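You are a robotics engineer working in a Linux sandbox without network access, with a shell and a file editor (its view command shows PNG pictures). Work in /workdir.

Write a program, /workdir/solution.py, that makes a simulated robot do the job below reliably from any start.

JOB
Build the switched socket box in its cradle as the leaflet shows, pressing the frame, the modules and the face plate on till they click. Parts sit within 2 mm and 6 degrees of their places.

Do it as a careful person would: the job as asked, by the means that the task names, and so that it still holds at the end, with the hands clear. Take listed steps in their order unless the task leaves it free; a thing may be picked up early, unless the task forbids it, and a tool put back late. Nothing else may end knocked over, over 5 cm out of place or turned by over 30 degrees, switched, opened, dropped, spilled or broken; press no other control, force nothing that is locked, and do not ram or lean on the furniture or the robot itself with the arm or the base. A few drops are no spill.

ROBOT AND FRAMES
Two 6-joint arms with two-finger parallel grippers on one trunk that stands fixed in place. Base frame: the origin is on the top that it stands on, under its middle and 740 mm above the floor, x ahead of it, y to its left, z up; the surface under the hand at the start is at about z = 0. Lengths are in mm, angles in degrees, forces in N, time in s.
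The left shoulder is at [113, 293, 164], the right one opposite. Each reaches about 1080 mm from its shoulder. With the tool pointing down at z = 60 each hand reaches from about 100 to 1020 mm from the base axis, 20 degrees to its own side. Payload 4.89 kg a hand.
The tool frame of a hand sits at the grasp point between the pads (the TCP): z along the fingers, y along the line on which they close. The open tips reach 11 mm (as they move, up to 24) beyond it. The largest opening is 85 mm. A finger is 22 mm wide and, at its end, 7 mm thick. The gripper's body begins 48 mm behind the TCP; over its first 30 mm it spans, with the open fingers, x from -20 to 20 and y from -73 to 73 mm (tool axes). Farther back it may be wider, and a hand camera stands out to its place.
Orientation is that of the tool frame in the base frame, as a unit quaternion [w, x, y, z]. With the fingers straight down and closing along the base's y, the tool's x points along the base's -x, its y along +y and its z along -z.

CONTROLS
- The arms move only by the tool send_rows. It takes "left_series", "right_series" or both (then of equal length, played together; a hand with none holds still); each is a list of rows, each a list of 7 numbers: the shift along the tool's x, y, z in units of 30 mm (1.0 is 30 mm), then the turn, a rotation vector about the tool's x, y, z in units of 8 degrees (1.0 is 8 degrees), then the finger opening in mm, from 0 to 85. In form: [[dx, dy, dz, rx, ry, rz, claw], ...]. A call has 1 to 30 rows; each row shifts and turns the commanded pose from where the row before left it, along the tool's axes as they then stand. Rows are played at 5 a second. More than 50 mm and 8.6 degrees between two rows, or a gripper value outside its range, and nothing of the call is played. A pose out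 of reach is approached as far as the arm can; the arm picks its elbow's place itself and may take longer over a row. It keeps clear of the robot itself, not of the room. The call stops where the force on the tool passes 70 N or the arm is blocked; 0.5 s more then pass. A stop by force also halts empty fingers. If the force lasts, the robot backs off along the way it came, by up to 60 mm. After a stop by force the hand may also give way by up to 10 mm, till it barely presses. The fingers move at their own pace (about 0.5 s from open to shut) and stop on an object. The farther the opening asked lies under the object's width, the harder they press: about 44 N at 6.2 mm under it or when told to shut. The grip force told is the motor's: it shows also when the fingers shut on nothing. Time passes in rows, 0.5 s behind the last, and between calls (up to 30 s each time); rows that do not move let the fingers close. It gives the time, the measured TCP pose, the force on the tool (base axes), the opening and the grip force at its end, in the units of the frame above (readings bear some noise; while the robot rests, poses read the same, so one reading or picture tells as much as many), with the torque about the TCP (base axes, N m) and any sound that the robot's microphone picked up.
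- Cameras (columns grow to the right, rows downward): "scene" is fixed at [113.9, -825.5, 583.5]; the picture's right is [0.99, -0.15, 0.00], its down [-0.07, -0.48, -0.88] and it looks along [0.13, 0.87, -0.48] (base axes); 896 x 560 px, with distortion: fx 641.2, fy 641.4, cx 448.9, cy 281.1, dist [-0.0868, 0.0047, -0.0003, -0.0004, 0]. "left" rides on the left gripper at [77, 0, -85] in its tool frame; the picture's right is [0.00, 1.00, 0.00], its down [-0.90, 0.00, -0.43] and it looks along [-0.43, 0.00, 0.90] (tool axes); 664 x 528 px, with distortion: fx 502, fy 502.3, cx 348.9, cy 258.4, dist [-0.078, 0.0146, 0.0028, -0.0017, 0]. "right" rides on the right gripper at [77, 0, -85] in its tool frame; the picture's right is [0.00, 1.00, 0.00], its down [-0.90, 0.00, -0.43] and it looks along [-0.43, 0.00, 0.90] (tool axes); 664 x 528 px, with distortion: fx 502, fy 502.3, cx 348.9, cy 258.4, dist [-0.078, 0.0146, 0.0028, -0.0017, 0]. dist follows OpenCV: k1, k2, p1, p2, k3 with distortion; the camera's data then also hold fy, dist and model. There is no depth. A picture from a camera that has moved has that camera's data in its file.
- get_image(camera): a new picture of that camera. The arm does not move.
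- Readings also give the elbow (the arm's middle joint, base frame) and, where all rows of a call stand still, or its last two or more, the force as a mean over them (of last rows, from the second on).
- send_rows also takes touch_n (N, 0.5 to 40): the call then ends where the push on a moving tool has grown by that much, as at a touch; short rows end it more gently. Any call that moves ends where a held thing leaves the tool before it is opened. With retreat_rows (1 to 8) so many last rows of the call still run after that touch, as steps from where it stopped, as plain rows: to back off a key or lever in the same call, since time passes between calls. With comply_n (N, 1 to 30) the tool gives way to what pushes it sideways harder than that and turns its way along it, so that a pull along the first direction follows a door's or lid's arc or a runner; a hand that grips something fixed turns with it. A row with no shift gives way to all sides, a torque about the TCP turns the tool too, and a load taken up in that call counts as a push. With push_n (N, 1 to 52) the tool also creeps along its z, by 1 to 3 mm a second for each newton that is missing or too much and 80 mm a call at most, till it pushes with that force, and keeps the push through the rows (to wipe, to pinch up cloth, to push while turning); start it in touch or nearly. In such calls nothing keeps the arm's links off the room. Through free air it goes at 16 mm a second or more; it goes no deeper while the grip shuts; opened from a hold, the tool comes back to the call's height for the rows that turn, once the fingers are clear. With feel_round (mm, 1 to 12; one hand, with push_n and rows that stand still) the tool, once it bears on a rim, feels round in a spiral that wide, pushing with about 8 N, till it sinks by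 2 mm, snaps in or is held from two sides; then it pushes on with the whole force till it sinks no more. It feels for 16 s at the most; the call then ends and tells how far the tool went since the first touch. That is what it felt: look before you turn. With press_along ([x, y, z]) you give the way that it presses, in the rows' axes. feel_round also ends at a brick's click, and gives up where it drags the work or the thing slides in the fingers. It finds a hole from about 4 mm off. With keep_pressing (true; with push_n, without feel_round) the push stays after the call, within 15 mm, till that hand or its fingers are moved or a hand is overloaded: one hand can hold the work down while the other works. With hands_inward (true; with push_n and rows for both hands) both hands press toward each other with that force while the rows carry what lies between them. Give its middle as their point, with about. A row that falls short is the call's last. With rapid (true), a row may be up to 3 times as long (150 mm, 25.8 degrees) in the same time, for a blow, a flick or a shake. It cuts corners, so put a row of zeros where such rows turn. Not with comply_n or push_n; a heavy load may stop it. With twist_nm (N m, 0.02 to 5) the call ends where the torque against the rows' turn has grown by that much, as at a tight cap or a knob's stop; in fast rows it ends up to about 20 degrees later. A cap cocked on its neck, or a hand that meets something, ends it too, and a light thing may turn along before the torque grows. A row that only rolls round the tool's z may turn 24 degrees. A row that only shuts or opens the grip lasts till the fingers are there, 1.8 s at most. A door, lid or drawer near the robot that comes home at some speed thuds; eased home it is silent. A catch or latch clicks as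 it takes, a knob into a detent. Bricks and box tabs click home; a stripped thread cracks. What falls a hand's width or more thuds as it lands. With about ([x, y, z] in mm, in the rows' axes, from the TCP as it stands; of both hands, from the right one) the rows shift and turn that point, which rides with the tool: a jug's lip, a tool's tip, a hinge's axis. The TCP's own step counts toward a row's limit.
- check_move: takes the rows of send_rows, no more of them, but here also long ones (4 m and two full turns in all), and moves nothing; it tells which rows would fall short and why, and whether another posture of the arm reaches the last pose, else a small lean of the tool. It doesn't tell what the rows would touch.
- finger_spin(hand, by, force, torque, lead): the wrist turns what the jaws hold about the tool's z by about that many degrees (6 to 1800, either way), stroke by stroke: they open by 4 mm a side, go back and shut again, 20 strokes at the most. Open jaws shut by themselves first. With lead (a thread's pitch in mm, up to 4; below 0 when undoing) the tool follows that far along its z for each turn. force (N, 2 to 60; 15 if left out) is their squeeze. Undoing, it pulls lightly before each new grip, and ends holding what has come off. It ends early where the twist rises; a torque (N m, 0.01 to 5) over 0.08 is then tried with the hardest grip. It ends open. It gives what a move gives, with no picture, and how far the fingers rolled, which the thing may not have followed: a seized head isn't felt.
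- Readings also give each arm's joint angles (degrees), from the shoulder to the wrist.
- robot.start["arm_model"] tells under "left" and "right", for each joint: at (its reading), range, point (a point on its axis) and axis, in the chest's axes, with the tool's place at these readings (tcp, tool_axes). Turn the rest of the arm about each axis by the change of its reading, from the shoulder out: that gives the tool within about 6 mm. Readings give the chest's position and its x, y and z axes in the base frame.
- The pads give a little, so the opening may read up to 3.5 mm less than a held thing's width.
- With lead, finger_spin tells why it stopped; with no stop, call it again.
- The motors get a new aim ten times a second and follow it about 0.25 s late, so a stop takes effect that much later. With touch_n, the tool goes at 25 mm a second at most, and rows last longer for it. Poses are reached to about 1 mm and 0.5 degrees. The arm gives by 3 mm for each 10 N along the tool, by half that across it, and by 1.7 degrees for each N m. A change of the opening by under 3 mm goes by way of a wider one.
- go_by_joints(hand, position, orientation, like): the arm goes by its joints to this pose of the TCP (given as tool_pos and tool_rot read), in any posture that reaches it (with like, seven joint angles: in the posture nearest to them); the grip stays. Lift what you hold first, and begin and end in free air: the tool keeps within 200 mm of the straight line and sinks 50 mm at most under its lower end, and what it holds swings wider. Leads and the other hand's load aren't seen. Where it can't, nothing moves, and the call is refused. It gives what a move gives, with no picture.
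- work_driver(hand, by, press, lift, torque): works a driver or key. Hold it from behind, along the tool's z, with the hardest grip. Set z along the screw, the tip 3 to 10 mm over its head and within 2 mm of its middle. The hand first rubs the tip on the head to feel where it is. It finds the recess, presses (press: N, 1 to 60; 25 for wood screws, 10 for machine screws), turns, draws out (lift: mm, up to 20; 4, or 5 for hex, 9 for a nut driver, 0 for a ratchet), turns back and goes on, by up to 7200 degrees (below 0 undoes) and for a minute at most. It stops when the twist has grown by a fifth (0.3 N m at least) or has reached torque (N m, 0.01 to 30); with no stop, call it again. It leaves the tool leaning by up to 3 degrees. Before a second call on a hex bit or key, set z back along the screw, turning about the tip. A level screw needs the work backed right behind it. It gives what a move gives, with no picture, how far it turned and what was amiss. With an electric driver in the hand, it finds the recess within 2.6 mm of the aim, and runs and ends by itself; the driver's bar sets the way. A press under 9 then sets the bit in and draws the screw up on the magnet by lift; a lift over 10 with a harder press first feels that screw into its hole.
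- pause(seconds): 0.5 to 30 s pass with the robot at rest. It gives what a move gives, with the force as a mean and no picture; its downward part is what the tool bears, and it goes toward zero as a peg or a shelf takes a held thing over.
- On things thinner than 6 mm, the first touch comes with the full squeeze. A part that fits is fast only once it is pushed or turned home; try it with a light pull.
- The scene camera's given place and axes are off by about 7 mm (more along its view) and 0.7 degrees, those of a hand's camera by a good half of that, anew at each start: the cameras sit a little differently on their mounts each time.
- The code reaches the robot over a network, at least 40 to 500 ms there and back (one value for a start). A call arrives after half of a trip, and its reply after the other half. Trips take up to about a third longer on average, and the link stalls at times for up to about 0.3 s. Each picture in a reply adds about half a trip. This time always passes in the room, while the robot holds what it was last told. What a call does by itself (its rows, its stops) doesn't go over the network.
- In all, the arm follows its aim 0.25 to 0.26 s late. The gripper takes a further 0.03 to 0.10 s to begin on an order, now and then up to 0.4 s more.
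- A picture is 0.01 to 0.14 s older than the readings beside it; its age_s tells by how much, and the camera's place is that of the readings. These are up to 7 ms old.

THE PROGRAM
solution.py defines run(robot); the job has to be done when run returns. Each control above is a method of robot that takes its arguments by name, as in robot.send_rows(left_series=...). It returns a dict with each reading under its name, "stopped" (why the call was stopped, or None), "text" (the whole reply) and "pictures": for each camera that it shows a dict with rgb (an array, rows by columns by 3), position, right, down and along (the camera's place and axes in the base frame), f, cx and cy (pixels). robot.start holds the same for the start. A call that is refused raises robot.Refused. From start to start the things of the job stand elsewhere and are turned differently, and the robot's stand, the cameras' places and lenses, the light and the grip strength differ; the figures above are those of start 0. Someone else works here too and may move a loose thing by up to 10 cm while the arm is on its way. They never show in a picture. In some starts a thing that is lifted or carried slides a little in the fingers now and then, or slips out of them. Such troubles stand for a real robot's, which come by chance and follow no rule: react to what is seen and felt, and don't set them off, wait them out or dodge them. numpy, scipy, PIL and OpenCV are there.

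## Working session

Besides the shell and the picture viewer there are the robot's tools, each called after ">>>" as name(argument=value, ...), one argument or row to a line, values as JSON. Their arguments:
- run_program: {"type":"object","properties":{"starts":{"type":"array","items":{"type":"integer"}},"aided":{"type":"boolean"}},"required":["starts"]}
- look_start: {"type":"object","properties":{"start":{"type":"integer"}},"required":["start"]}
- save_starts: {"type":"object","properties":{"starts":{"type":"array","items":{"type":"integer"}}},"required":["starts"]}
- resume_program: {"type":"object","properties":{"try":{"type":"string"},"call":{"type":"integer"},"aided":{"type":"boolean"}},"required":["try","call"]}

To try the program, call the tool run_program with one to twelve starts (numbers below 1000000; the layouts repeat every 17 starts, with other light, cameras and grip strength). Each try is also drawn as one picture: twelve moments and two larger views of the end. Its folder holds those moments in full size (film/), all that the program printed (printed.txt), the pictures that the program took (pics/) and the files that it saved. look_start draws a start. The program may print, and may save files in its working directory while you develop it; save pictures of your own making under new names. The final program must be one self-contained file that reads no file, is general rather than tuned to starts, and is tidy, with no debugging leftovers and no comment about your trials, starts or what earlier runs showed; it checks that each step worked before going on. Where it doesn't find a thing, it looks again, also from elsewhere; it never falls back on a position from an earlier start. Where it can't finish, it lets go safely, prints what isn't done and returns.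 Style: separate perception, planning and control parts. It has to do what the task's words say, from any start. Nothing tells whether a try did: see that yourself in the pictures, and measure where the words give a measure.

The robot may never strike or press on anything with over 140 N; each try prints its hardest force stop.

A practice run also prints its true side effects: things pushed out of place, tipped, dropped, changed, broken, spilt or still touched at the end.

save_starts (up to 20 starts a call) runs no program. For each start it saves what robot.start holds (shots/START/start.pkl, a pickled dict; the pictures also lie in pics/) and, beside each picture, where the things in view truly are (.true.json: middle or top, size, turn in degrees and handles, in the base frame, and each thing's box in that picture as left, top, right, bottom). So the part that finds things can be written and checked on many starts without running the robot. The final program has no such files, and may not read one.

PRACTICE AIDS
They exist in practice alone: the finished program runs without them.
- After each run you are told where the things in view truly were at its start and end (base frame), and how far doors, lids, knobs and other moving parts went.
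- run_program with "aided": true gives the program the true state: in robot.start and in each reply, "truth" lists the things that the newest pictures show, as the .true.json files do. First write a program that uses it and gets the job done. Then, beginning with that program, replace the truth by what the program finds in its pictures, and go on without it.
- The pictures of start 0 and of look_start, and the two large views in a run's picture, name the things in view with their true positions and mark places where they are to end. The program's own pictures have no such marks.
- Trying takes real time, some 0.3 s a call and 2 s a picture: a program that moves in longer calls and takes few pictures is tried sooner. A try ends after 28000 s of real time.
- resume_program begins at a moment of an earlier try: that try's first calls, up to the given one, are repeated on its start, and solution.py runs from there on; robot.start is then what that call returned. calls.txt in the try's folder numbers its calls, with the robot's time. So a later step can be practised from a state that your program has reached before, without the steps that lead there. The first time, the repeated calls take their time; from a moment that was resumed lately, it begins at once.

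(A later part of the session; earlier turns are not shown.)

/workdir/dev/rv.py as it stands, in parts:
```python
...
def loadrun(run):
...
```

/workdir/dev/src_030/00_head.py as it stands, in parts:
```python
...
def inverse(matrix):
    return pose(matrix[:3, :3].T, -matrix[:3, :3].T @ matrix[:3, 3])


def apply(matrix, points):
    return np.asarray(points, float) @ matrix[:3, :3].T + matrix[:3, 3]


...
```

```bash
cd /workdir/dev; for r in 425 418 419 421; do echo == $r; grep -n -E "DROP|etback" /workdir/runs/031_start$r/log.txt | cut -c1-110 | head -12; done; cat debug.py | head -90
```

```text
== 425
59:  94   132  DROP 0 [-28.1 -24.6  68.7]
60:  96   136  SETBACK Setback('the terminal block has slipped out of the fingers')
65: 105   151  SETBACK Setback('the terminal block is not in its place')
152: 260   454  DROP 2 [31.9 -5.3 66.2]
153: 262   457  SETBACK Setback('the cord entry has slipped out of the fingers')
158: 271   471  SETBACK Setback('the cord entry is not in its place')
208: 354   608  DROP 4 [-47.1  20.4  54.5]
209: 356   611  SETBACK Setback('the switch has slipped out of the fingers')
214: 365   621  SETBACK Setback('the switch is not in its place')
270: 456   775  DROP 6 [-2.6  7.8 69.7]
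271: 458   778  SETBACK Setback('the outlet has slipped out of the fingers')
276: 467   789  SETBACK Setback('the outlet is not in its place')
== 418
39:  86   122  SETBACK Setback('the terminal block has slipped out of the fingers')
45:  96   135  SETBACK Setback('the terminal block is not in its place')
63: 132   190  DROP 0 [22.5 -6.  62.3]
64: 134   192  SETBACK Setback('the terminal block has slipped out of the fingers')
69: 143   201  SETBACK Setback('the terminal block is not in its place')
75: 152   215  SETBACK Setback('the terminal block no longer lies where it was seen')
177: 300   411  DROP 2 [-43.9 -31.6  52.2]
178: 302   414  SETBACK Setback('the cord entry has slipped out of the fingers')
183: 311   422  SETBACK Setback('the cord entry is not in its place')
210: 530   738  SETBACK Setback('no cord entry is to be found')
229: 690   986  SETBACK Setback('no cord entry is to be found')
244: 734  1061  SETBACK Setback('the cord entry no longer lies where it was seen')
== 419
26:  67    86  DROP 0 [-17.8  16.5  69.9]
27:  69    89  SETBACK Setback('the terminal block has slipped out of the fingers')
32:  78   101  SETBACK Setback('the terminal block is not in its place')
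48: 108   150  SETBACK Setback('the terminal block no longer lies where it was seen')
130: 252   361  DROP 2 [-39.    3.6  69.7]
131: 254   364  SETBACK Setback('the cord entry has slipped out of the fingers')
136: 263   374  SETBACK Setback('the cord entry is not in its place')
140: 269   381  SETBACK Setback('there is no way to take hold of the cord entry')
148: 287   428  SETBACK Setback('there is no way to take hold of the cord entry')
156: 305   484  SETBACK Setback('there is no way to take hold of the cord entry')
160: 311   519  SETBACK Setback('there is no way to take hold of the cord entry')
164: 317   540  SETBACK Setback('there is no way to take hold of the cord entry')
== 421
27:  63    81  DROP 0 [-51.7 -17.9  53.3]
28:  65    84  SETBACK Setback('the terminal block has slipped out of the fingers')
33:  74    97  SETBACK Setback('the terminal block is not in its place')
103: 200   273  DROP 2 [-23.3 -27.1  66.5]
104: 202   276  SETBACK Setback('the cord entry has slipped out of the fingers')
109: 211   286  SETBACK Setback('the cord entry is not in its place')
136: 317   470  SETBACK Setback('no cord entry is to be found')
165: 502   736  SETBACK Setback('there is no way to take hold of the cord entry')
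177: 530   822  SETBACK Setback('there is no way to take hold of the cord entry')
204: 604  1023  SETBACK Setback('there is no way to take hold of the cord entry')
208: 611  1052  SETBACK Setback('there is no way to take hold of the cord entry')
222: 646  1142  SETBACK Setback('there is no way to take hold of the cord entry')


# ---- development logging
import pickle, time, traceback, copy
_S = dict(clock=0.0, calls=0, depth=0, truth=[], views=[], t0=time.time(), fits=[], meas=[])
_NAME = {'green terminal block': TERMINAL, 'black cord entry': ENTRY, 'grey mounting frame': FRAME, 'red switch module': SWITCH, 'outlet module': OUTLET, 'face plate': PLATE}
def _log(*a):
    np.set_printoptions(precision=1, suppress=True, linewidth=200)
    with open('log.txt', 'a') as f: print('%4d %5.0f' % (_S['calls'], _S['clock']), ' ' * _S['depth'], *a, file=f)
def _fmt(x):
    if isinstance(x, Sighting): return '<%s %s t%.0f c%.2f e%.2f s%.1f%s>' % (x.kind.name, x.middle.round(), x.tilt, x.colours, x.edges, x.share, ' I' * x.inspected)
    if isinstance(x, Kind): return x.name
    if isinstance(x, Grasp): return 'G(w%.0f g%.0f a%.0f %s%s)' % (x.width, x.gape, x.aside, x.pose[:3, 3].round(), '' if x.rest is None else ' rest%s' % x.rest[2, :3].round())
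    if isinstance(x, View): return 'V%d' % x.number
    if isinstance(x, np.ndarray) and x.shape == (4, 4): return 'P%s z%s h%.1f' % (x[:3, 3].round(1), x[:3, 2].round(1), heading(x[:3, 0]))
    if isinstance(x, (list, tuple)): return '[' + ' '.join(map(_fmt, x[:7])) + ']'
    if isinstance(x, (float, np.floating)): return '%.1f' % x
    return str(x)[:60] if not callable(x) else ''
def _true(kind, middle):
    ts = [t for t in _S['truth'] if t['name'] in _NAME]
    if not ts: return ''
    t = min(ts, key=lambda t: np.linalg.norm(middle - t['centre']))
    return 'TRUE %s err%s yaw%.0f tilt%.0f' % ('' if _NAME[t['name']] is kind else t['name'] + '!!', (middle - t['centre']).round(1), t['yaw'], t['tilt'])
class _Robot:
    def __init__(self, robot): self.r, self.start, self.Refused = robot, robot.start, robot.Refused
    def __getattr__(self, name):
        def call(**k):
            _S['calls'] += 1
            o = getattr(self.r, name)(**k)
            _S['clock'] = o.get('clock', _S['clock'])
            if name == 'get_image' and 'truth' in o: _S['truth'] = o['truth']
            heard = [l for l in o['text'].splitlines() if l.startswith('heard')]
            if name == 'send_rows' and (o['stopped'] or heard):
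                side = 'left' if 'left_series' in k else 'right'
                _log('   !', str(o['stopped'])[:90], heard, o[side + '_tool_pos'], o[side + '_contact_force'], o[side + '_opening'])
            if name == 'check_move' and 'fall short' in o['text']: _log('   check:', o['text'][:200].replace('\n', ' '))
            return o
        return call
def _wrap(cls, name, after=None, quiet=False):
    f = getattr(cls, name)
    def g(self, *a, **k):
        if not quiet: _log(name, *map(_fmt, a))
        _S['depth'] += 1; _S['fits'].clear(); _S['meas'].clear()
        try: r = f(self, *a, **k)
        finally: _S['depth'] -= 1
        if after: after(self, r, *a)
        return r
    setattr(cls, name, g)
_look = Arm.look
def _look2(self):
    v = _look(self); v.number = _S['calls']; b = _S['job'].bench; h = _S['job'].hands.hold
    with open('views.pkl', 'ab') as f:
        pickle.dump(dict(n=v.number, side=self.side, tool=self.tool, mount=self.mount, opening=self.opening, truth=_S['truth'], focal=v.focal, centre=v.centre, dist=v.distortion,
                         shell=b.shell, board=b.board, leaflet=b.leaflet, done=set(b.done), loose=[(p.kind.name, p.pose, p.colours, p.edges, p.share, p.distance, p.inspected) for p in b.loose],
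                         hold=h and (h.kind.name, h.pose, h.width, h.seen)), f)
    return v
Arm.look = _look2
_fit, _meas = fit_edges, measure
def fit_edges(*a):
    r = _fit(*a); _S['fits'].append(r[1]); return r
def measure(*a):
    r = _meas(*a); _S['meas'].append(r); return r
_rwr = right_way_round
def right_way_round(ev, s):
    r = _rwr(ev, s)
    if s.kind is FRAME: _log('  wayround t%.0f' % s.tilt, '%.2f/%.2f' % tuple(_S['fits'][-2:]), _true(s.kind, s.middle))
    return r
def _hold_after(b, r, view, hold):
    placed = view.tool @ hold.pose; was = _S.get('hold'); _S['hold'] = hold.pose
    _log('  hold', _fmt(view), 'q%.2f/%.2f' % (_S['fits'][0], max(_S['fits'][1:])), 'in tool', apply(hold.pose, hold.kind.shape.middle), 'pitch%.1f' % np.degrees(np.arcsin(hold.pose[0, 2])),
         'h%.1f' % heading(placed[:3, 0]), _true(hold.kind, apply(placed, hold.kind.shape.middle)))
_wrap(Bench, 'track_hold', _hold_after, True)
_wrap(Bench, 'track_shell', lambda b, r, view, *a: _log('  shell', _fmt(view), 'q' + '/'.join('%.2f' % q for q in _S['fits']), _fmt(b.shell)), True)
_wrap(Bench, 'track_part', lambda b, r, view, part: _log('  part', _fmt(view), r, _fmt(_S['meas'][-1:]), 'h%.1f' % heading(part.pose[:3, 0]), _true(part.kind, part.middle)), True)
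_wrap(Bench, 'state_of', lambda b, r, views, step: _log('  state', step, _fmt(views), ['SEATED', 'ENTERED', 'ASTRAY'][r[0]], *[_fmt(s) for s in _S['meas'][:1] + [max(_S['meas'], key=lambda s: s.merit)]], untwist(inverse(b.seat(step)) @ r[1].pose), _true(r[1].kind, r[1].middle)), True)
_wrap(Bench, 'examine', lambda b, r, views, part: _log('  examined', _fmt(views), *[_fmt(p) + 'h%.1f ' % heading(p.pose[:3, 0]) + _true(p.kind, p.middle) for p in b.loose if np.linalg.norm(p.middle - part.middle) < 40]), True)
_wrap(Job, 'get_bearings', lambda j, r: (_log('  leaflet', _fmt(j.bench.leaflet), 'board', _fmt(j.bench.board)), [_log('   ', _fmt(p)) for p in j.bench.loose]))
_wrap(Job, 'calibrate', lambda j, r, c: _log('  cal', _fmt(r), _fmt(j.bench.shell), _fmt(j.hands.arm.mount), np.round(np.array(_S['fits'][-12:]) * 100)))
for _n in ('fetch', 'inspect', 'change_over', 'secure', 'check_inner_parts'): _wrap(Job, _n)
_wrap(Job, 'seek', lambda j, r, *a: _log('  sought', _fmt(r)), True)
_wrap(Hands, 'pick', lambda h, r, *a: _log('  picked', r, h.arm.side, h.arm.opening))
_wrap(Hands, 'insert', lambda h, r, *a: _log('  inserted', h.clicked()))
_wrap(Hands, 'press', lambda h, r, *a: _log('  pressed', r, h.clicked()))
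_wrap(Hands, 'line_up', lambda h, r, step, height: _log('  lined', untwist(inverse(h.bench.seat(step)) @ h.arm.tool @ h.hold.pose)), True)
_wrap(Hands, 'let_go')
_wrap(Arm, 'feel_for_opening')
_wrap(Arm, 'go_back')
_wrap(Hands, 'lay_down')
_wrap(Hands, 'set_down')
_wrap(Hands, 'slide', lambda h, r, part, path: _log('  slid', r, len(path), apply(inverse(h.bench.shell), part.middle), 'h%.0f' % heading(part.pose[:3, 0])))
```

```bash
cd /workdir/dev; ./L 031_start425 456 560 | head -40; echo; ./L 031_start418 300 400 | head -30
```

```text
 456 775 DROP 6 [-2.6 7.8 69.7]
 458 778 SETBACK Setback('the outlet has slipped out of the fingers')
 461 782 sought None
 461 782 secure 6
 467 789 shell V467 q0.62 P[286.6 72.4 9.2] z[ 0. -0. 1.] h-89.2
 467 789 state 6 [V464 V467] ASTRAY <outlet [285. 103. 42.] t3 c-0.68 e0.29 s0.8> <outlet [286. 102. 57.] t22 c-0.54 e0.15 s1.0> [ 1.6 -0.6 -0.3 2.7 1.3 0.2] TRUE red switch m
 467 789 SETBACK Setback('the outlet is not in its place')
 467 789 fetch 6
 467 789 inspect <outlet [285. 12. 55.] t88 c0.30 e0.42 s0.7>
 473 798 examined [V470 V473] <outlet [275. 32. 26.] t180 c0.16 e0.67 s0.2>h94.5 TRUE black entry!! err[ 17.3 -11.6 -4.3] yaw91 tilt0
 473 798 inspect <outlet [426. -46. 23.] t0 c0.82 e0.94 s0.9>
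 479 806 examined [V476 V479] <outlet [425. -46. 23.] t1 c0.85 e0.83 s1.0 I>h52.5 T[0.5 0. 0.5] yaw52 tilt0
 479 806 pick <outlet [425. -46. 23.] t1 c0.85 e0.83 s1.0 I> G(w40 g54 a0 [ 2. -0. 43.])
 482 810 part V482 True [<outlet [426. -46. 23.] t1 c0.90 e0.93 s1.0>] h52.5 T[ 0.6 -0. 0.3] yaw52 tilt0
 487 818 hold V487 q0.88/0.89 in tool [ 2.1 -0.1 28.8] pitch0.4 h-127.7 T[ 0.5 -0.4 1.2] yaw52 tilt0
 487 818 picked True right 40.0
 487 818 insert 6
 490 823 hold V490 q0.68/0.68 in tool [ 2.1 -0.1 28.8] pitch0.5 h-89.5 T[-0.2 0.5 1.5] yaw91 tilt1
 490 823 shell V490 q0.65 P[286.8 72.7 9.2] h-89.7
 492 826 hold V492 q0.67/0.68 in tool [ 2.1 -0.1 28.8] pitch0.5 h-89.5 T[ 0.3 -0.3 0.8] yaw91 tilt1
 492 826 shell V492 q0.63 P[286.9 72.5 9.2] h-89.6
 492 826 lined [-0.2 -0.4 21. -0.1 -0.2 0.1]
 493 830 ! row 10 (right) [] [286.6, 108.1, 76.3] [-1.2, -0.2, -0.8] 40.0
 494 833 ! row 10 (right) ['heard: snap'] [286.9, 108.4, 71.5] [-0.8, -0.8, 2.0] 40.0
 494 833 let_go 8.0
 496 836 inserted True
 496 836 fetch 7
 496 836 inspect <outlet [ 528. -374. 13.] t0 c0.45 e0.35 s0.8>
 502 845 examined [V499 V502]
 502 845 inspect <outlet [ 511. -459. 14.] t0 c0.47 e0.25 s1.0>
 508 855 examined [V505 V508]
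 508 855 inspect <outlet [ 406. -546. 10.] t83 c0.42 e0.32 s0.9>
 514 865 examined [V511 V514]

 300 411 DROP 2 [-43.9 -31.6 52.2]
 302 414 SETBACK Setback('the entry has slipped out of the fingers')
 305 417 sought None
 305 417 secure 2
 311 422 shell V311 q0.85 P[184.3 -25.7 9.1] h-90.0
 311 422 state 2 [V308 V311] ASTRAY <entry [156. -54. 31.] t1 c-0.52 e0.12 s1.0> <entry [156. -58. 45.] t5 c-0.43 e0.20 s1.0> [ 3. 0.7 14.7 0.4 5. -0.7] TRUE green term!! err[
 311 422 SETBACK Setback('the entry is not in its place')
 311 422 fetch 2
 311 422 inspect <entry [162. 531. 9.] t0 c0.39 e0.53 s0.6>
 311 422 change_over
 314 437 calibrate [P[184.3 -25.7 9.1] h-90.0]
 333 459 cal [V318 V321 V324 V327 V330 V333] P[184.3 -26.1 9. ] z[ 0. -0. 1.] h-90.0 P[ 76.1 1. -87.8] z[-0.4 -0. 0.9] h90.0 [78. 81. 76. 84. 77. 83.]
 340 472 examined [V337 V340]
 350 488 sought <entry [164. 22. 21.] t0 c0.25 e0.30 s0.8>
 350 488 inspect <entry [164. 22. 21.] t0 c0.25 e0.30 s0.8>
 356 494 examined [V353 V356]
 356 494 no way P[161.5 582.7 191.9] h90.0
 387 540 sought <entry [ 196. -556. 9.] t0 c0.53 e0.21 s0.9>
 387 540 inspect <entry [ 196. -556. 9.] t0 c0.53 e0.21 s0.9>
 387 540 change_over
 398 570 examined [V394 V398]
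```

```bash
cd /workdir/dev; python3 rv.py 031_start425 461 464 467 470 473 490; cp /tmp/a.png /tmp/b.png; python3 rv.py 031_start418 305 308 311 318 324 330
```

```text
(no output)
```

View /tmp/b.png

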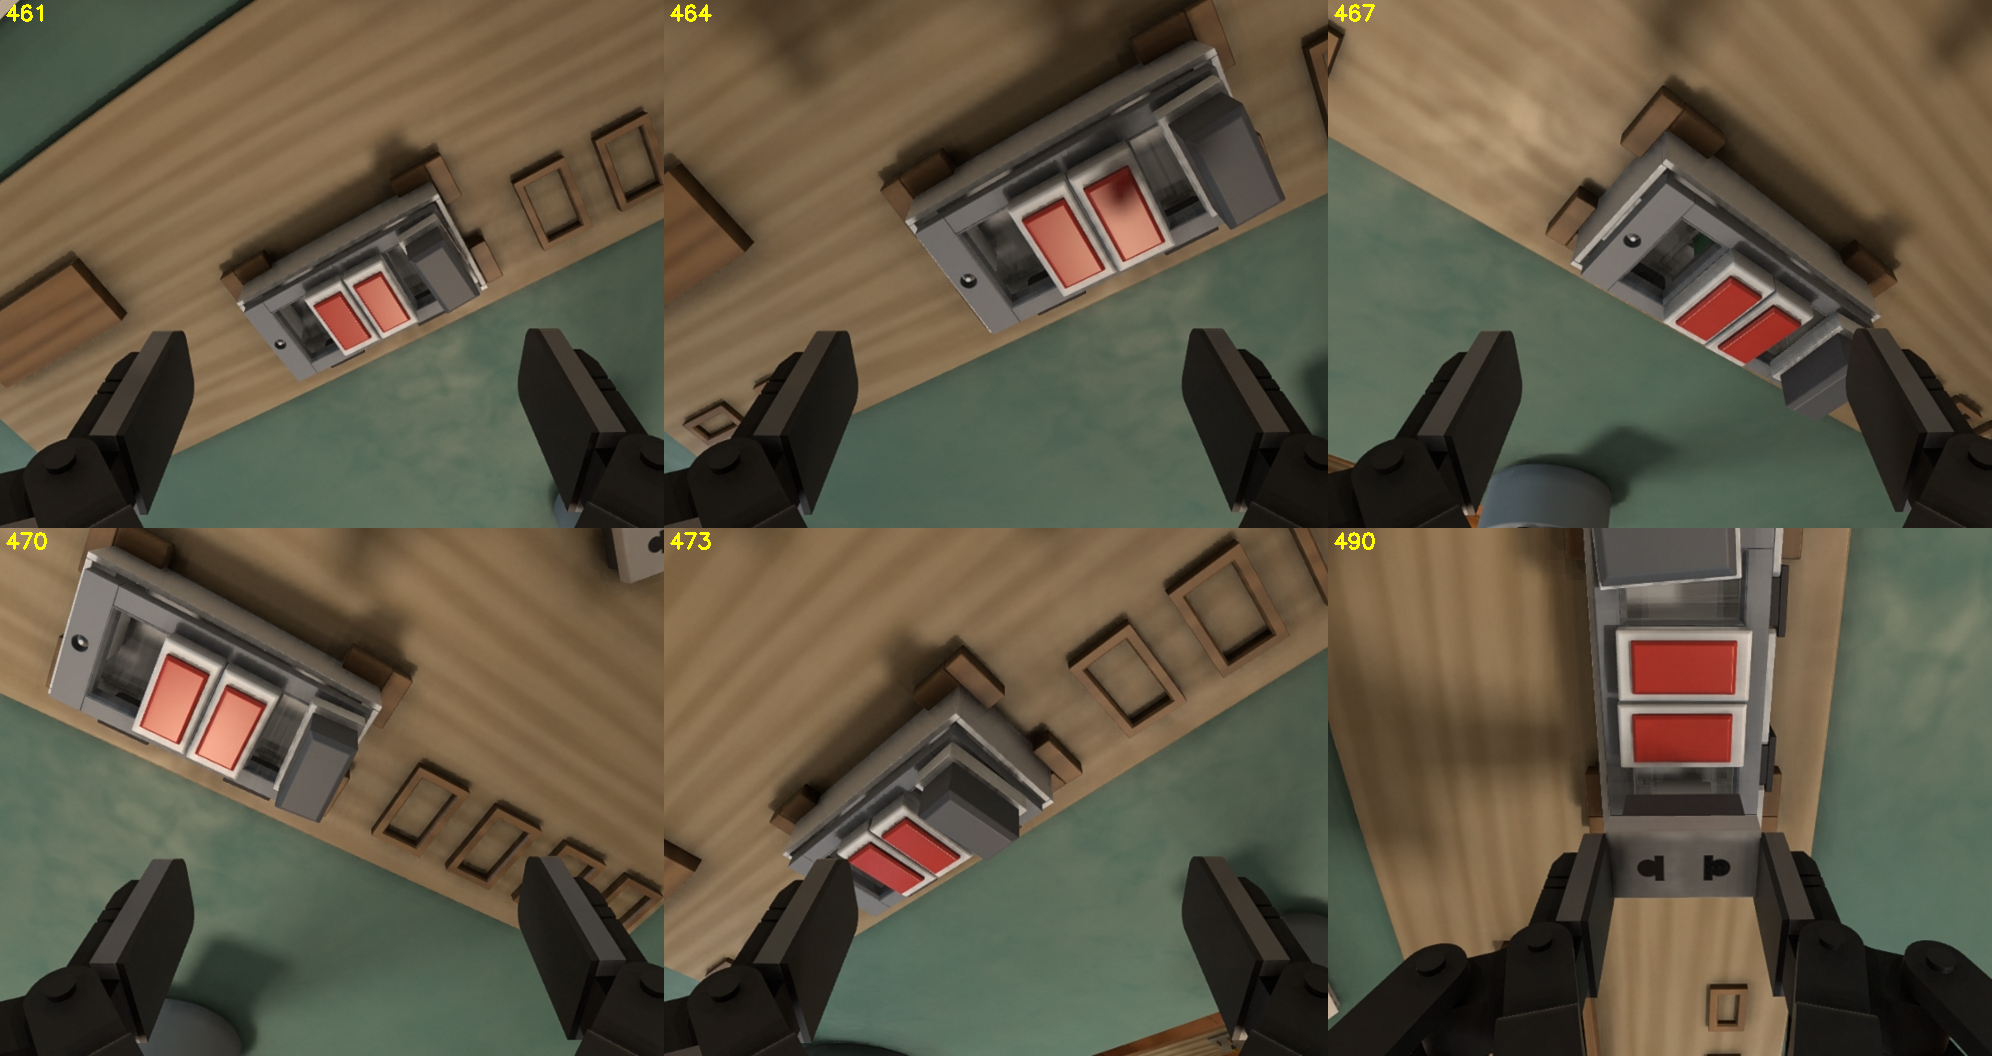

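View /tmp/a.png

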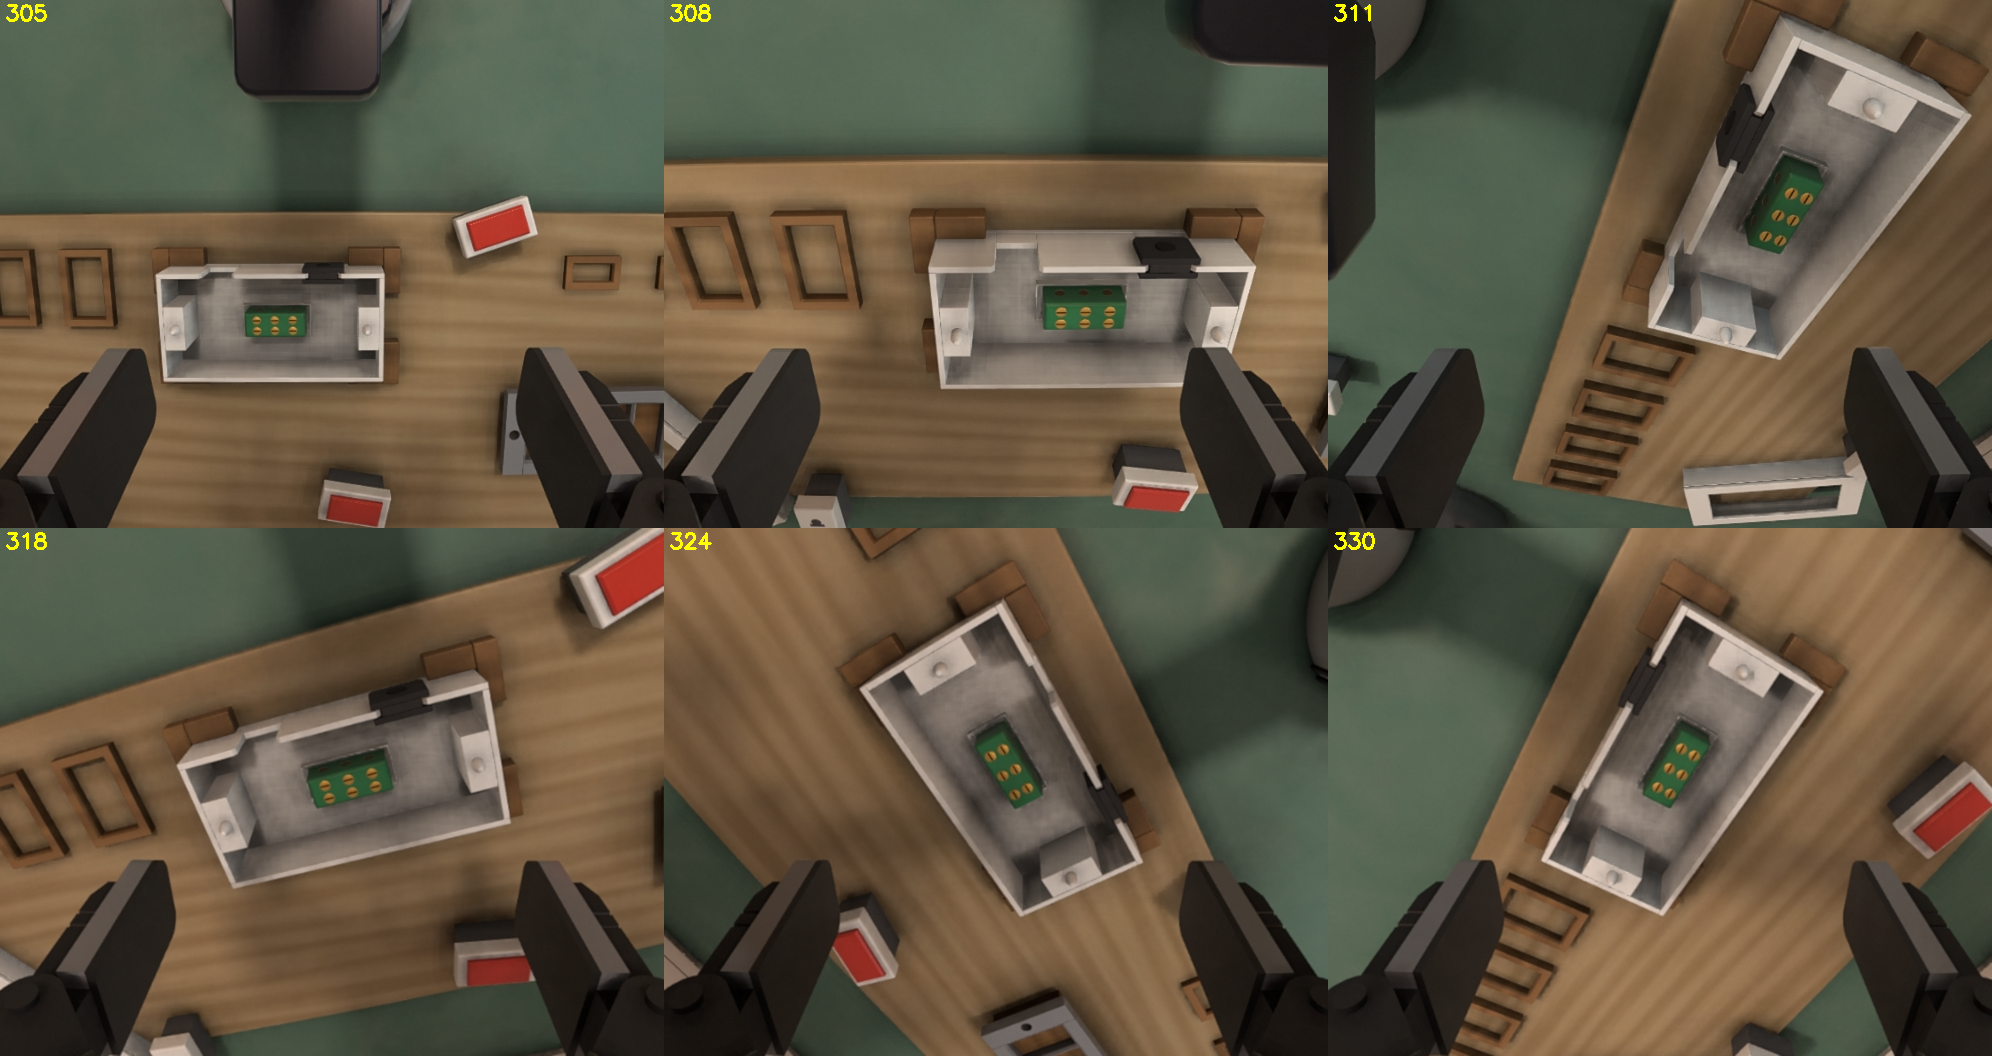

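```bash
cd /workdir/dev; cat > q1.py <<'E'
from rv import *
for run,lo in (('031_start418',300),('031_start421',200),('031_start419',252)):
    R=loadrun(run); last=None; print(run)
    for n,x in R.items():
        if n<lo: continue
        ts=[t for t in x['truth'] if 'entry' in t['name']]
        for t in ts:
            loc=apply(inverse(x['shell']),t['centre'])
            if min(np.linalg.norm(loc-(s*28,-28.8,21)) for s in (1,-1))>3:
                if last is None or np.linalg.norm(last-t['centre'])>1.5:
                    print('\n ',n,np.round(t['centre']),loc.round(),'yaw',round(t['yaw']),'tilt',round(t['tilt']),end=' ');last=np.array(t['centre'])
                elif run.endswith('418'): print(n,end=' ')
    print()
E
python3 q1.py | cut -c1-300 | head -60; cat /workdir/runs/031_start418/printed.txt | tail -12 | cut -c1-300
```

```text
031_start418

  305 [40.  7.  9.] [ -33. -144.   -0.] yaw 7 tilt 180 308 311 318 321 324 327 330 333 337 340 343 347 350 353 356 359 363 366 369 372 375 378 381 384 387 394 398 402 405 408 411 414 417 420 423 426 429 435 438 441 444 447 450 454 458 461 464 467 470 473 476 479 482 485 488 491 494 497 500 503 506 5
031_start421

  205 [270. -50.  24.] [-25. -14.  15.] yaw -95 tilt 111 
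  518 [268. -55.  17.] [-20. -16.   8.] yaw -92 tilt 93 
  554 [269. -50.  16.] [-25. -15.   7.] yaw -109 tilt 90 
  568 [271. -48.  16.] [-27. -13.   7.] yaw -121 tilt 90 
  592 [273. -46.  16.] [-29. -11.   7.] yaw -127 tilt 90 
  628 [274. -44.  16.] [-31. -10.   7.] yaw -132 tilt 90 
  780 [276. -43.  16.] [-32.  -8.   7.] yaw -142 tilt 90 
  794 [280. -44.  16.] [-31.  -4.   7.] yaw -177 tilt 90 
  807 [278. -44.  16.] [-31.  -6.   7.] yaw -164 tilt 90 
  826 [280. -43.  16.] [-32.  -4.   7.] yaw 154 tilt 90 
  840 [277. -42.  16.] [-33.  -7.   7.] yaw 176 tilt 90 
  853 [277. -44.  16.] [-31.  -7.   7.] yaw -168 tilt 90 
  919 [277. -44.  63.] [-31.  -7.  54.] yaw -149 tilt 90 
  922 [349. -59.  27.] [-16.  65.  18.] yaw -160 tilt 90 
  928 [350. -59.  13.] [-16.  66.   4.] yaw -160 tilt 90 
  941 [350. -59.  28.] [-16.  66.  19.] yaw -160 tilt 90 
  945 [350. -60.  30.] [-15.  66.  21.] yaw 40 tilt 0 
  951 [349. -60.  18.] [-15.  65.   9.] yaw 40 tilt 0 
  963 [349. -60.  34.] [-15.  65.  25.] yaw 40 tilt 2 
  966 [ 254. -103.   70.] [ 28. -30.  61.] yaw -89 tilt 2 
  969 [ 256. -103.   52.] [ 28. -29.  43.] yaw -90 tilt 1 
031_start419

  257 [253.  56.  26.] [-32.  16.  17.] yaw -64 tilt 110 
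Setback: the terminal block is not in its place.
Setback: the terminal block has slipped out of the fingers.
Setback: the terminal block is not in its place.
Setback: the terminal block no longer lies where it was seen.
Setback: the cord entry has slipped out of the fingers.
Setback: the cord entry is not in its place.
Setback: no cord entry is to be found.
Setback: no cord entry is to be found.
Setback: the cord entry no longer lies where it was seen.
Setback: no cord entry is to be found.
Setback: no cord entry is to be found.
Not fitted: cord entry, frame, switch, switch, outlet, outlet, face plate.
```

```bash
cd /workdir/dev; ./L 031_start419 252 330 | head -36; echo; ./L 031_start421 200 920 | grep -v -E "no way P|sought None" | head -120 | cut -c1-150; python3 rv.py 031_start419 260 263 266 269
```

```text
 252 361 DROP 2 [-39. 3.6 69.7]
 254 364 SETBACK Setback('the entry has slipped out of the fingers')
 257 367 sought None
 257 367 secure 2
 263 374 shell V263 q0.69 P[237. 24.5 9.1] h-90.2
 263 374 state 2 [V260 V263] ASTRAY <entry [208. -4. 31.] t0 c-0.42 e0.15 s1.0> <entry [210. -7. 42.] t2 c-0.33 e0.19 s1.0> [ 3.3 2.3 11.8 1.3 2.1 0.3] TRUE green term!! err[-
 263 374 SETBACK Setback('the entry is not in its place')
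 263 374 fetch 2
 263 374 inspect <entry [261. 59. 16.] t90 c0.71 e0.34 s0.9>
 269 381 examined [V266 V269] <entry [253. 56. 26.] t115 c0.65 e0.75 s1.0 I>h-65.7 T[-0.4 -0. 0.3] yaw-64 tilt110
 269 381 SETBACK Setback('there is no way to take hold of the entry')
 269 381 fetch 2
 269 381 inspect <entry [256. -29. 22.] t90 c0.21 e0.53 s0.8>
 275 415 examined [V272 V275]
 275 415 inspect <entry [258. 55. 16.] t90 c0.32 e0.25 s0.9>
 281 421 examined [V278 V281] <entry [253. 56. 26.] t115 c0.65 e0.75 s1.0>h-65.7 T[-0.4 -0. 0.3] yaw-64 tilt110
 281 421 inspect <entry [253. 56. 26.] t115 c0.65 e0.75 s1.0>
 287 428 examined [V284 V287] <entry [253. 56. 25.] t107 c0.80 e0.60 s1.0 I>h109.6 T[ 0.1 -0.3 -0.9] yaw-64 tilt110
 287 428 SETBACK Setback('there is no way to take hold of the entry')
 287 428 fetch 2
 287 428 inspect <entry [215. -28. 22.] t90 c0.26 e0.45 s0.8>
 293 461 examined [V290 V293]
 293 461 inspect <entry [253. 56. 25.] t107 c0.80 e0.60 s1.0>
 299 472 examined [V296 V299] <entry [253. 55. 25.] t105 c0.59 e0.71 s1.0 I>h115.9 T[ 0.4 -0.6 -1.1] yaw-64 tilt110
 299 472 inspect <entry [257. -30. 22.] t90 c0.24 e0.52 s0.7>
 305 484 examined [V302 V305]
 305 484 SETBACK Setback('there is no way to take hold of the entry')
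 305 484 fetch 2
 305 484 inspect <entry [253. 55. 25.] t105 c0.59 e0.71 s1.0>
 311 519 examined [V308 V311] <entry [253. 56. 26.] t111 c0.59 e0.48 s1.0 I>h-47.0 T[-0.1 0.2 -0.1] yaw-64 tilt110
 311 519 SETBACK Setback('there is no way to take hold of the entry')
 311 519 fetch 2
 311 519 inspect <entry [253. 56. 26.] t111 c0.59 e0.48 s1.0>
 317 540 examined [V314 V317] <entry [253. 55. 24.] t37 c0.67 e0.44 s1.0 I>h125.7 T[ 0.2 -0.5 -1.8] yaw-64 tilt110
 317 540 SETBACK Setback('there is no way to take hold of the entry')
 317 540 fetch 2

 200 273 DROP 2 [-23.3 -27.1 66.5]
 202 276 SETBACK Setback('the entry has slipped out of the fingers')
 205 279 secure 2
 211 286 shell V211 q0.67 P[284.7 -75. 9.1] h-90.3
 211 286 state 2 [V208 V211] ASTRAY <entry [ 256. -103. 31.] t2 c-0.52 e0.11 s1.0> <entry [ 256. -105. 43.] t2 c-0.42 e0.14 s1.0> [ 1.8 0. 12.5 -1.8 1
 211 286 SETBACK Setback('the entry is not in its place')
 211 286 fetch 2
 211 286 inspect <entry [273. -52. 16.] t90 c0.69 e0.45 s0.8>
 218 299 examined [V214 V218] <entry [266. -30. 21.] t0 c0.44 e0.32 s0.9>h88.3 T[-3.9 20.2 -2.8] yaw-95 tilt111 <entry [258. -67. 16.] t90 c0.28 e0.30
 218 299 inspect <entry [266. -30. 21.] t0 c0.44 e0.32 s0.9>
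 224 309 examined [V221 V224] <entry [258. -67. 16.] t90 c0.28 e0.30 s0.7>h157.0 T[-12.4 -16.6 -7.6] yaw-95 tilt111 <entry [303. -18. 16.] t90 c0.35 e
 224 309 inspect <entry [258. -67. 16.] t90 c0.28 e0.30 s0.7>
 230 318 examined [V227 V230]
 230 318 inspect <entry [306. -20. 21.] t0 c0.41 e0.23 s0.9>
 236 327 examined [V233 V236]
 236 327 inspect <entry [ 444. -313. 4.] t90 c0.55 e0.12 s0.5>
 242 338 examined [V239 V242] <outlet [ 430. -296. 23.] t0 c0.83 e0.76 s1.0>h122.8 T[0.2 0.3 0.4] yaw123 tilt0
 257 357 sought <entry [271. -50. 16.] t90 c0.73 e0.46 s1.0>
 257 357 inspect <entry [271. -50. 16.] t90 c0.73 e0.46 s1.0>
 263 366 examined [V260 V263]
 272 384 sought <entry [273. -51. 16.] t90 c0.66 e0.55 s0.9>
 272 384 inspect <entry [273. -51. 16.] t90 c0.66 e0.55 s0.9>
 278 393 examined [V275 V278]
 293 419 sought <entry [265. -63. 23.] t90 c0.16 e0.54 s0.9>
 293 419 inspect <entry [265. -63. 23.] t90 c0.16 e0.54 s0.9>
 299 428 examined [V296 V299]
 302 440 sought <entry [273. -50. 16.] t90 c0.66 e0.46 s0.9>
 302 440 inspect <entry [273. -50. 16.] t90 c0.66 e0.46 s0.9>
 308 449 examined [V305 V308]
 311 461 sought <entry [273. -51. 17.] t90 c0.70 e0.57 s1.0>
 311 461 inspect <entry [273. -51. 17.] t90 c0.70 e0.57 s1.0>
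 317 470 examined [V314 V317]
 317 470 SETBACK Setback('no entry is to be found')
 317 470 fetch 2
 332 495 sought <entry [266. -27. 49.] t7 c0.50 e0.48 s1.0>
 332 495 inspect <entry [266. -27. 49.] t7 c0.50 e0.48 s1.0>
 338 503 examined [V335 V338]
 353 525 sought <entry [270. -50. 16.] t90 c0.70 e0.59 s1.0>
 353 525 inspect <entry [270. -50. 16.] t90 c0.70 e0.59 s1.0>
 359 534 examined [V356 V359] <entry [263. -31. 16.] t90 c0.42 e0.47 s0.8>h104.0 T[-7.3 18.8 -7.6] yaw-95 tilt111
 359 534 inspect <entry [263. -31. 16.] t90 c0.42 e0.47 s0.8>
 366 552 examined [V362 V366]
 415 614 check: right hand would fall short: row 2, 3, 4, 5, 6 (row 2: the arm would meet the other arm; short by 13.0 mm and 4.0 degrees; another pos
 416 614 check: right hand would fall short: row 2, 3, 4, 5, 6 (row 2: the arm would meet the other arm; short by 17.0 mm and 6.0 degrees; another pos
 417 614 check: right hand would fall short: row 3, 4, 5, 6, 7, 8 (row 3: the arm would meet the other arm; short by 10.0 mm and 3.0 degrees; another 
 418 614 check: right hand would fall short: row 2, 3, 4, 5, 6 (row 2: the arm would meet the other arm; short by 13.0 mm and 4.0 degrees; another pos
 419 614 check: right hand would fall short: row 2, 3, 4, 5, 6 (row 2: the arm would meet the other arm; short by 17.0 mm and 6.0 degrees; another pos
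 420 614 check: right hand would fall short: row 3, 4, 5, 6, 7, 8 (row 3: the arm would meet the other arm; short by 10.0 mm and 3.0 degrees; another 
 441 640 sought <entry [ -29. -429. 9.] t0 c0.34 e0.22 s0.8>
 441 640 inspect <entry [ -29. -429. 9.] t0 c0.34 e0.22 s0.8>
 441 640 change_over
 444 650 calibrate [P[284.7 -75. 9.1] h-90.3]
 463 677 cal [V448 V451 V454 V457 V460 V463] P[284.4 -75. 9. ] z[ 0. -0. 1.] h-90.1 P[ 80.2 -4. -87.3] z[-0.4 0. 0.9] h90.0 [71. 73. 74. 78. 74. 74.]
 469 685 examined [V466 V469]
 475 693 sought <entry [ 265. -121. 21.] t0 c0.16 e0.46 s1.0>
 475 693 inspect <entry [ 265. -121. 21.] t0 c0.16 e0.46 s1.0>
 481 700 examined [V478 V481]
 496 726 sought <entry [270. -50. 16.] t90 c0.74 e0.55 s1.0>
 496 726 inspect <entry [270. -50. 16.] t90 c0.74 e0.55 s1.0>
 502 736 examined [V499 V502] <entry [270. -50. 25.] t117 c0.64 e0.86 s1.0 I>h85.2 T[0. 0.5 0.9] yaw-95 tilt111
 502 736 SETBACK Setback('there is no way to take hold of the entry')
 502 736 fetch 2
 502 736 inspect <entry [270. -50. 25.] t117 c0.64 e0.86 s1.0>
 508 760 examined [V505 V508] <entry [270. -51. 23.] t95 c0.66 e0.54 s1.0 I>h82.6 T[ 0.1 -0.5 -0.8] yaw-95 tilt111
 508 760 slide <entry [270. -51. 23.] t95 c0.66 e0.54 s1.0 I> [P[272.8 -56.6 56.9] z[ 0. 0. -1.] h180.0 P[276.1 -56.2 56.9] z[ 0. 0. -1.] h-172.5 P[27
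 513 798 ! row 4 (left) [] [272.6, -56.4, 59.2] [0.6, 0.1, 0.0] 0.1
 515 802 slid True 5 [-26.9 -4.4 14.2] h113
 515 802 inspect <entry [280. -48. 23.] t95 c0.66 e0.54 s1.0>
 521 806 examined [V518 V521]
 524 813 sought <entry [269. -55. 16.] t90 c0.71 e0.85 s0.9>
 524 813 inspect <entry [269. -55. 16.] t90 c0.71 e0.85 s0.9>
 530 822 examined [V527 V530] <entry [266. -27. 21.] t180 c0.46 e0.46 s0.9>h89.8 T[ 9.8 20.4 -9. ] yaw-90 tilt3 <entry [268. -55. 17.] t90 c0.71 e0.64
 530 822 SETBACK Setback('there is no way to take hold of the entry')
 530 822 fetch 2
 530 822 inspect <entry [266. -27. 21.] t180 c0.46 e0.46 s0.9>
 537 854 examined [V534 V537] <entry [268. -55. 16.] t90 c0.76 e0.78 s1.0>h88.2 T[ 0.3 0.3 -0.9] yaw-92 tilt93
 537 854 inspect <entry [268. -55. 16.] t90 c0.76 e0.78 s1.0>
 544 871 examined [V540 V544] <entry [268. -55. 17.] t90 c0.71 e0.66 s1.0 I>h88.9 T[ 0.4 -0.3 -0.2] yaw-92 tilt93
 544 871 slide <entry [268. -55. 17.] t90 c0.71 e0.66 s1.0 I> [P[273.8 -45.4 45.2] z[ 0. -0. -1.] h150.0 P[275.1 -46.2 45.2] z[ 0. -0. -1.] h142.5 P[2
 549 901 ! row 6 (left) [] [273.9, -45.0, 44.4] [-0.5, 0.5, 0.7] 0.1
 551 904 slid True 8 [-29.6 -8.6 7.8] h36
 551 904 inspect <entry [276. -45. 17.] t90 c0.71 e0.66 s1.0>
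 557 909 examined [V554 V557] <entry [269. -50. 17.] t90 c0.73 e0.59 s1.0 I>h71.1 T[-0.4 0.1 0.8] yaw-109 tilt90
 557 909 slide <entry [269. -50. 17.] t90 c0.73 e0.59 s1.0 I> [P[272.1 -45.9 45.2] z[ 0. 0. -1.] h180.0 P[275.1 -43.9 45.2] z[ 0. -0. -1.] h172.5 P[27
 563 938 ! row 7 (left) [] [272.1, -46.4, 44.5] [0.2, 0.6, 1.3] 0.0
 565 940 slid True 4 [-27.6 -13.3 7.8] h49
 565 940 inspect <entry [271. -47. 17.] t90 c0.73 e0.59 s1.0>
 571 946 examined [V568 V571]
 574 957 sought <entry [270. -45. 16.] t90 c0.71 e0.48 s0.9>
 574 957 inspect <entry [270. -45. 16.] t90 c0.71 e0.48 s0.9>
 580 965 examined [V577 V580] <entry [271. -48. 16.] t90 c0.75 e0.65 s0.9 I>h58.7 T[-0.5 0.3 0.2] yaw-121 tilt90
 580 965 slide <entry [271. -48. 16.] t90 c0.75 e0.65 s0.9 I> [P[274. -45.6 44.5] z[ 0. -0. -1.] h150.0 P[274.2 -46.1 44.5] z[ 0. -0. -1.] h142.5 P[27
 587 994 ! row 6 (left) [] [273.0, -45.8, 44.4] [0.3, 0.2, 0.9] 0.2
 589 997 slid True 3 [-29.7 -11.4 7.2] h44
 589 997 inspect <entry [273. -45. 16.] t90 c0.75 e0.65 s0.9>
 595 1003 examined [V592 V595]
 598 1014 sought <entry [273. -46. 16.] t90 c0.75 e0.61 s0.9>
 598 1014 inspect <entry [273. -46. 16.] t90 c0.75 e0.61 s0.9>
 604 1023 examined [V601 V604] <entry [272. -46. 15.] t90 c0.74 e0.42 s0.9 I>h-126.4 T[-0.5 -0. -0.7] yaw-127 tilt90
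 604 1023 SETBACK Setback('there is no way to take hold of the entry')
 604 1023 fetch 2
 604 1023 inspect <entry [272. -46. 15.] t90 c0.74 e0.42 s0.9>
 611 1052 examined [V607 V611] <entry [273. -46. 16.] t87 c0.75 e0.74 s1.0 I>h53.8 T[-0.2 0.3 0.1] yaw-127 tilt90
 611 1052 SETBACK Setback('there is no way to take hold of the entry')
 611 1052 fetch 2
 611 1052 inspect <entry [273. -46. 16.] t87 c0.75 e0.74 s1.0>
 618 1084 examined [V614 V618] <entry [273. -46. 16.] t90 c0.77 e0.69 s1.0 I>h53.4 T[-0.4 0.2 0.4] yaw-127 tilt90
 618 1084 slide <entry [273. -46. 16.] t90 c0.77 e0.69 s1.0 I> [P[274. -45.6 44.8] z[ 0. -0. -1.] h150.0 P[274. -45.8 44.8] z[ 0. -0. -1.] h142.5 P[27
 623 1110 ! row 6 (left) [] [274.8, -45.2, 44.6] [0.6, -0.4, 0.7] 0.0
 625 1113 slid True 3 [-31.6 -9.4 7.4] h38
 625 1113 inspect <entry [275. -43. 16.] t90 c0.77 e0.69 s1.0>
 631 1119 examined [V628 V631]
 631 1119 inspect <entry [337. 125. 23.] t90 c0.09 e0.46 s0.5>
 637 1130 examined [V634 V637] <frame [355. 115. 22.] t0 c0.90 e0.89 s1.0>h89.9 T[ 0. -0. -0.6] yaw-90 tilt0
 640 1134 sought <entry [272. -46. 16.] t90 c0.72 e0.50 s0.8>
 640 1134 inspect <entry [272. -46. 16.] t90 c0.72 e0.50 s0.8>
 646 1142 examined [V643 V646] <entry [273. -45. 15.] t88 c0.74 e0.48 s0.9 I>h-131.9 T[-0.7 -0.5 -1. ] yaw-132 tilt90
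 646 1142 SETBACK Setback('there is no way to take hold of the entry')
 646 1142 fetch 2
 646 1142 inspect <entry [273. -45. 15.] t88 c0.74 e0.48 s0.9>
```

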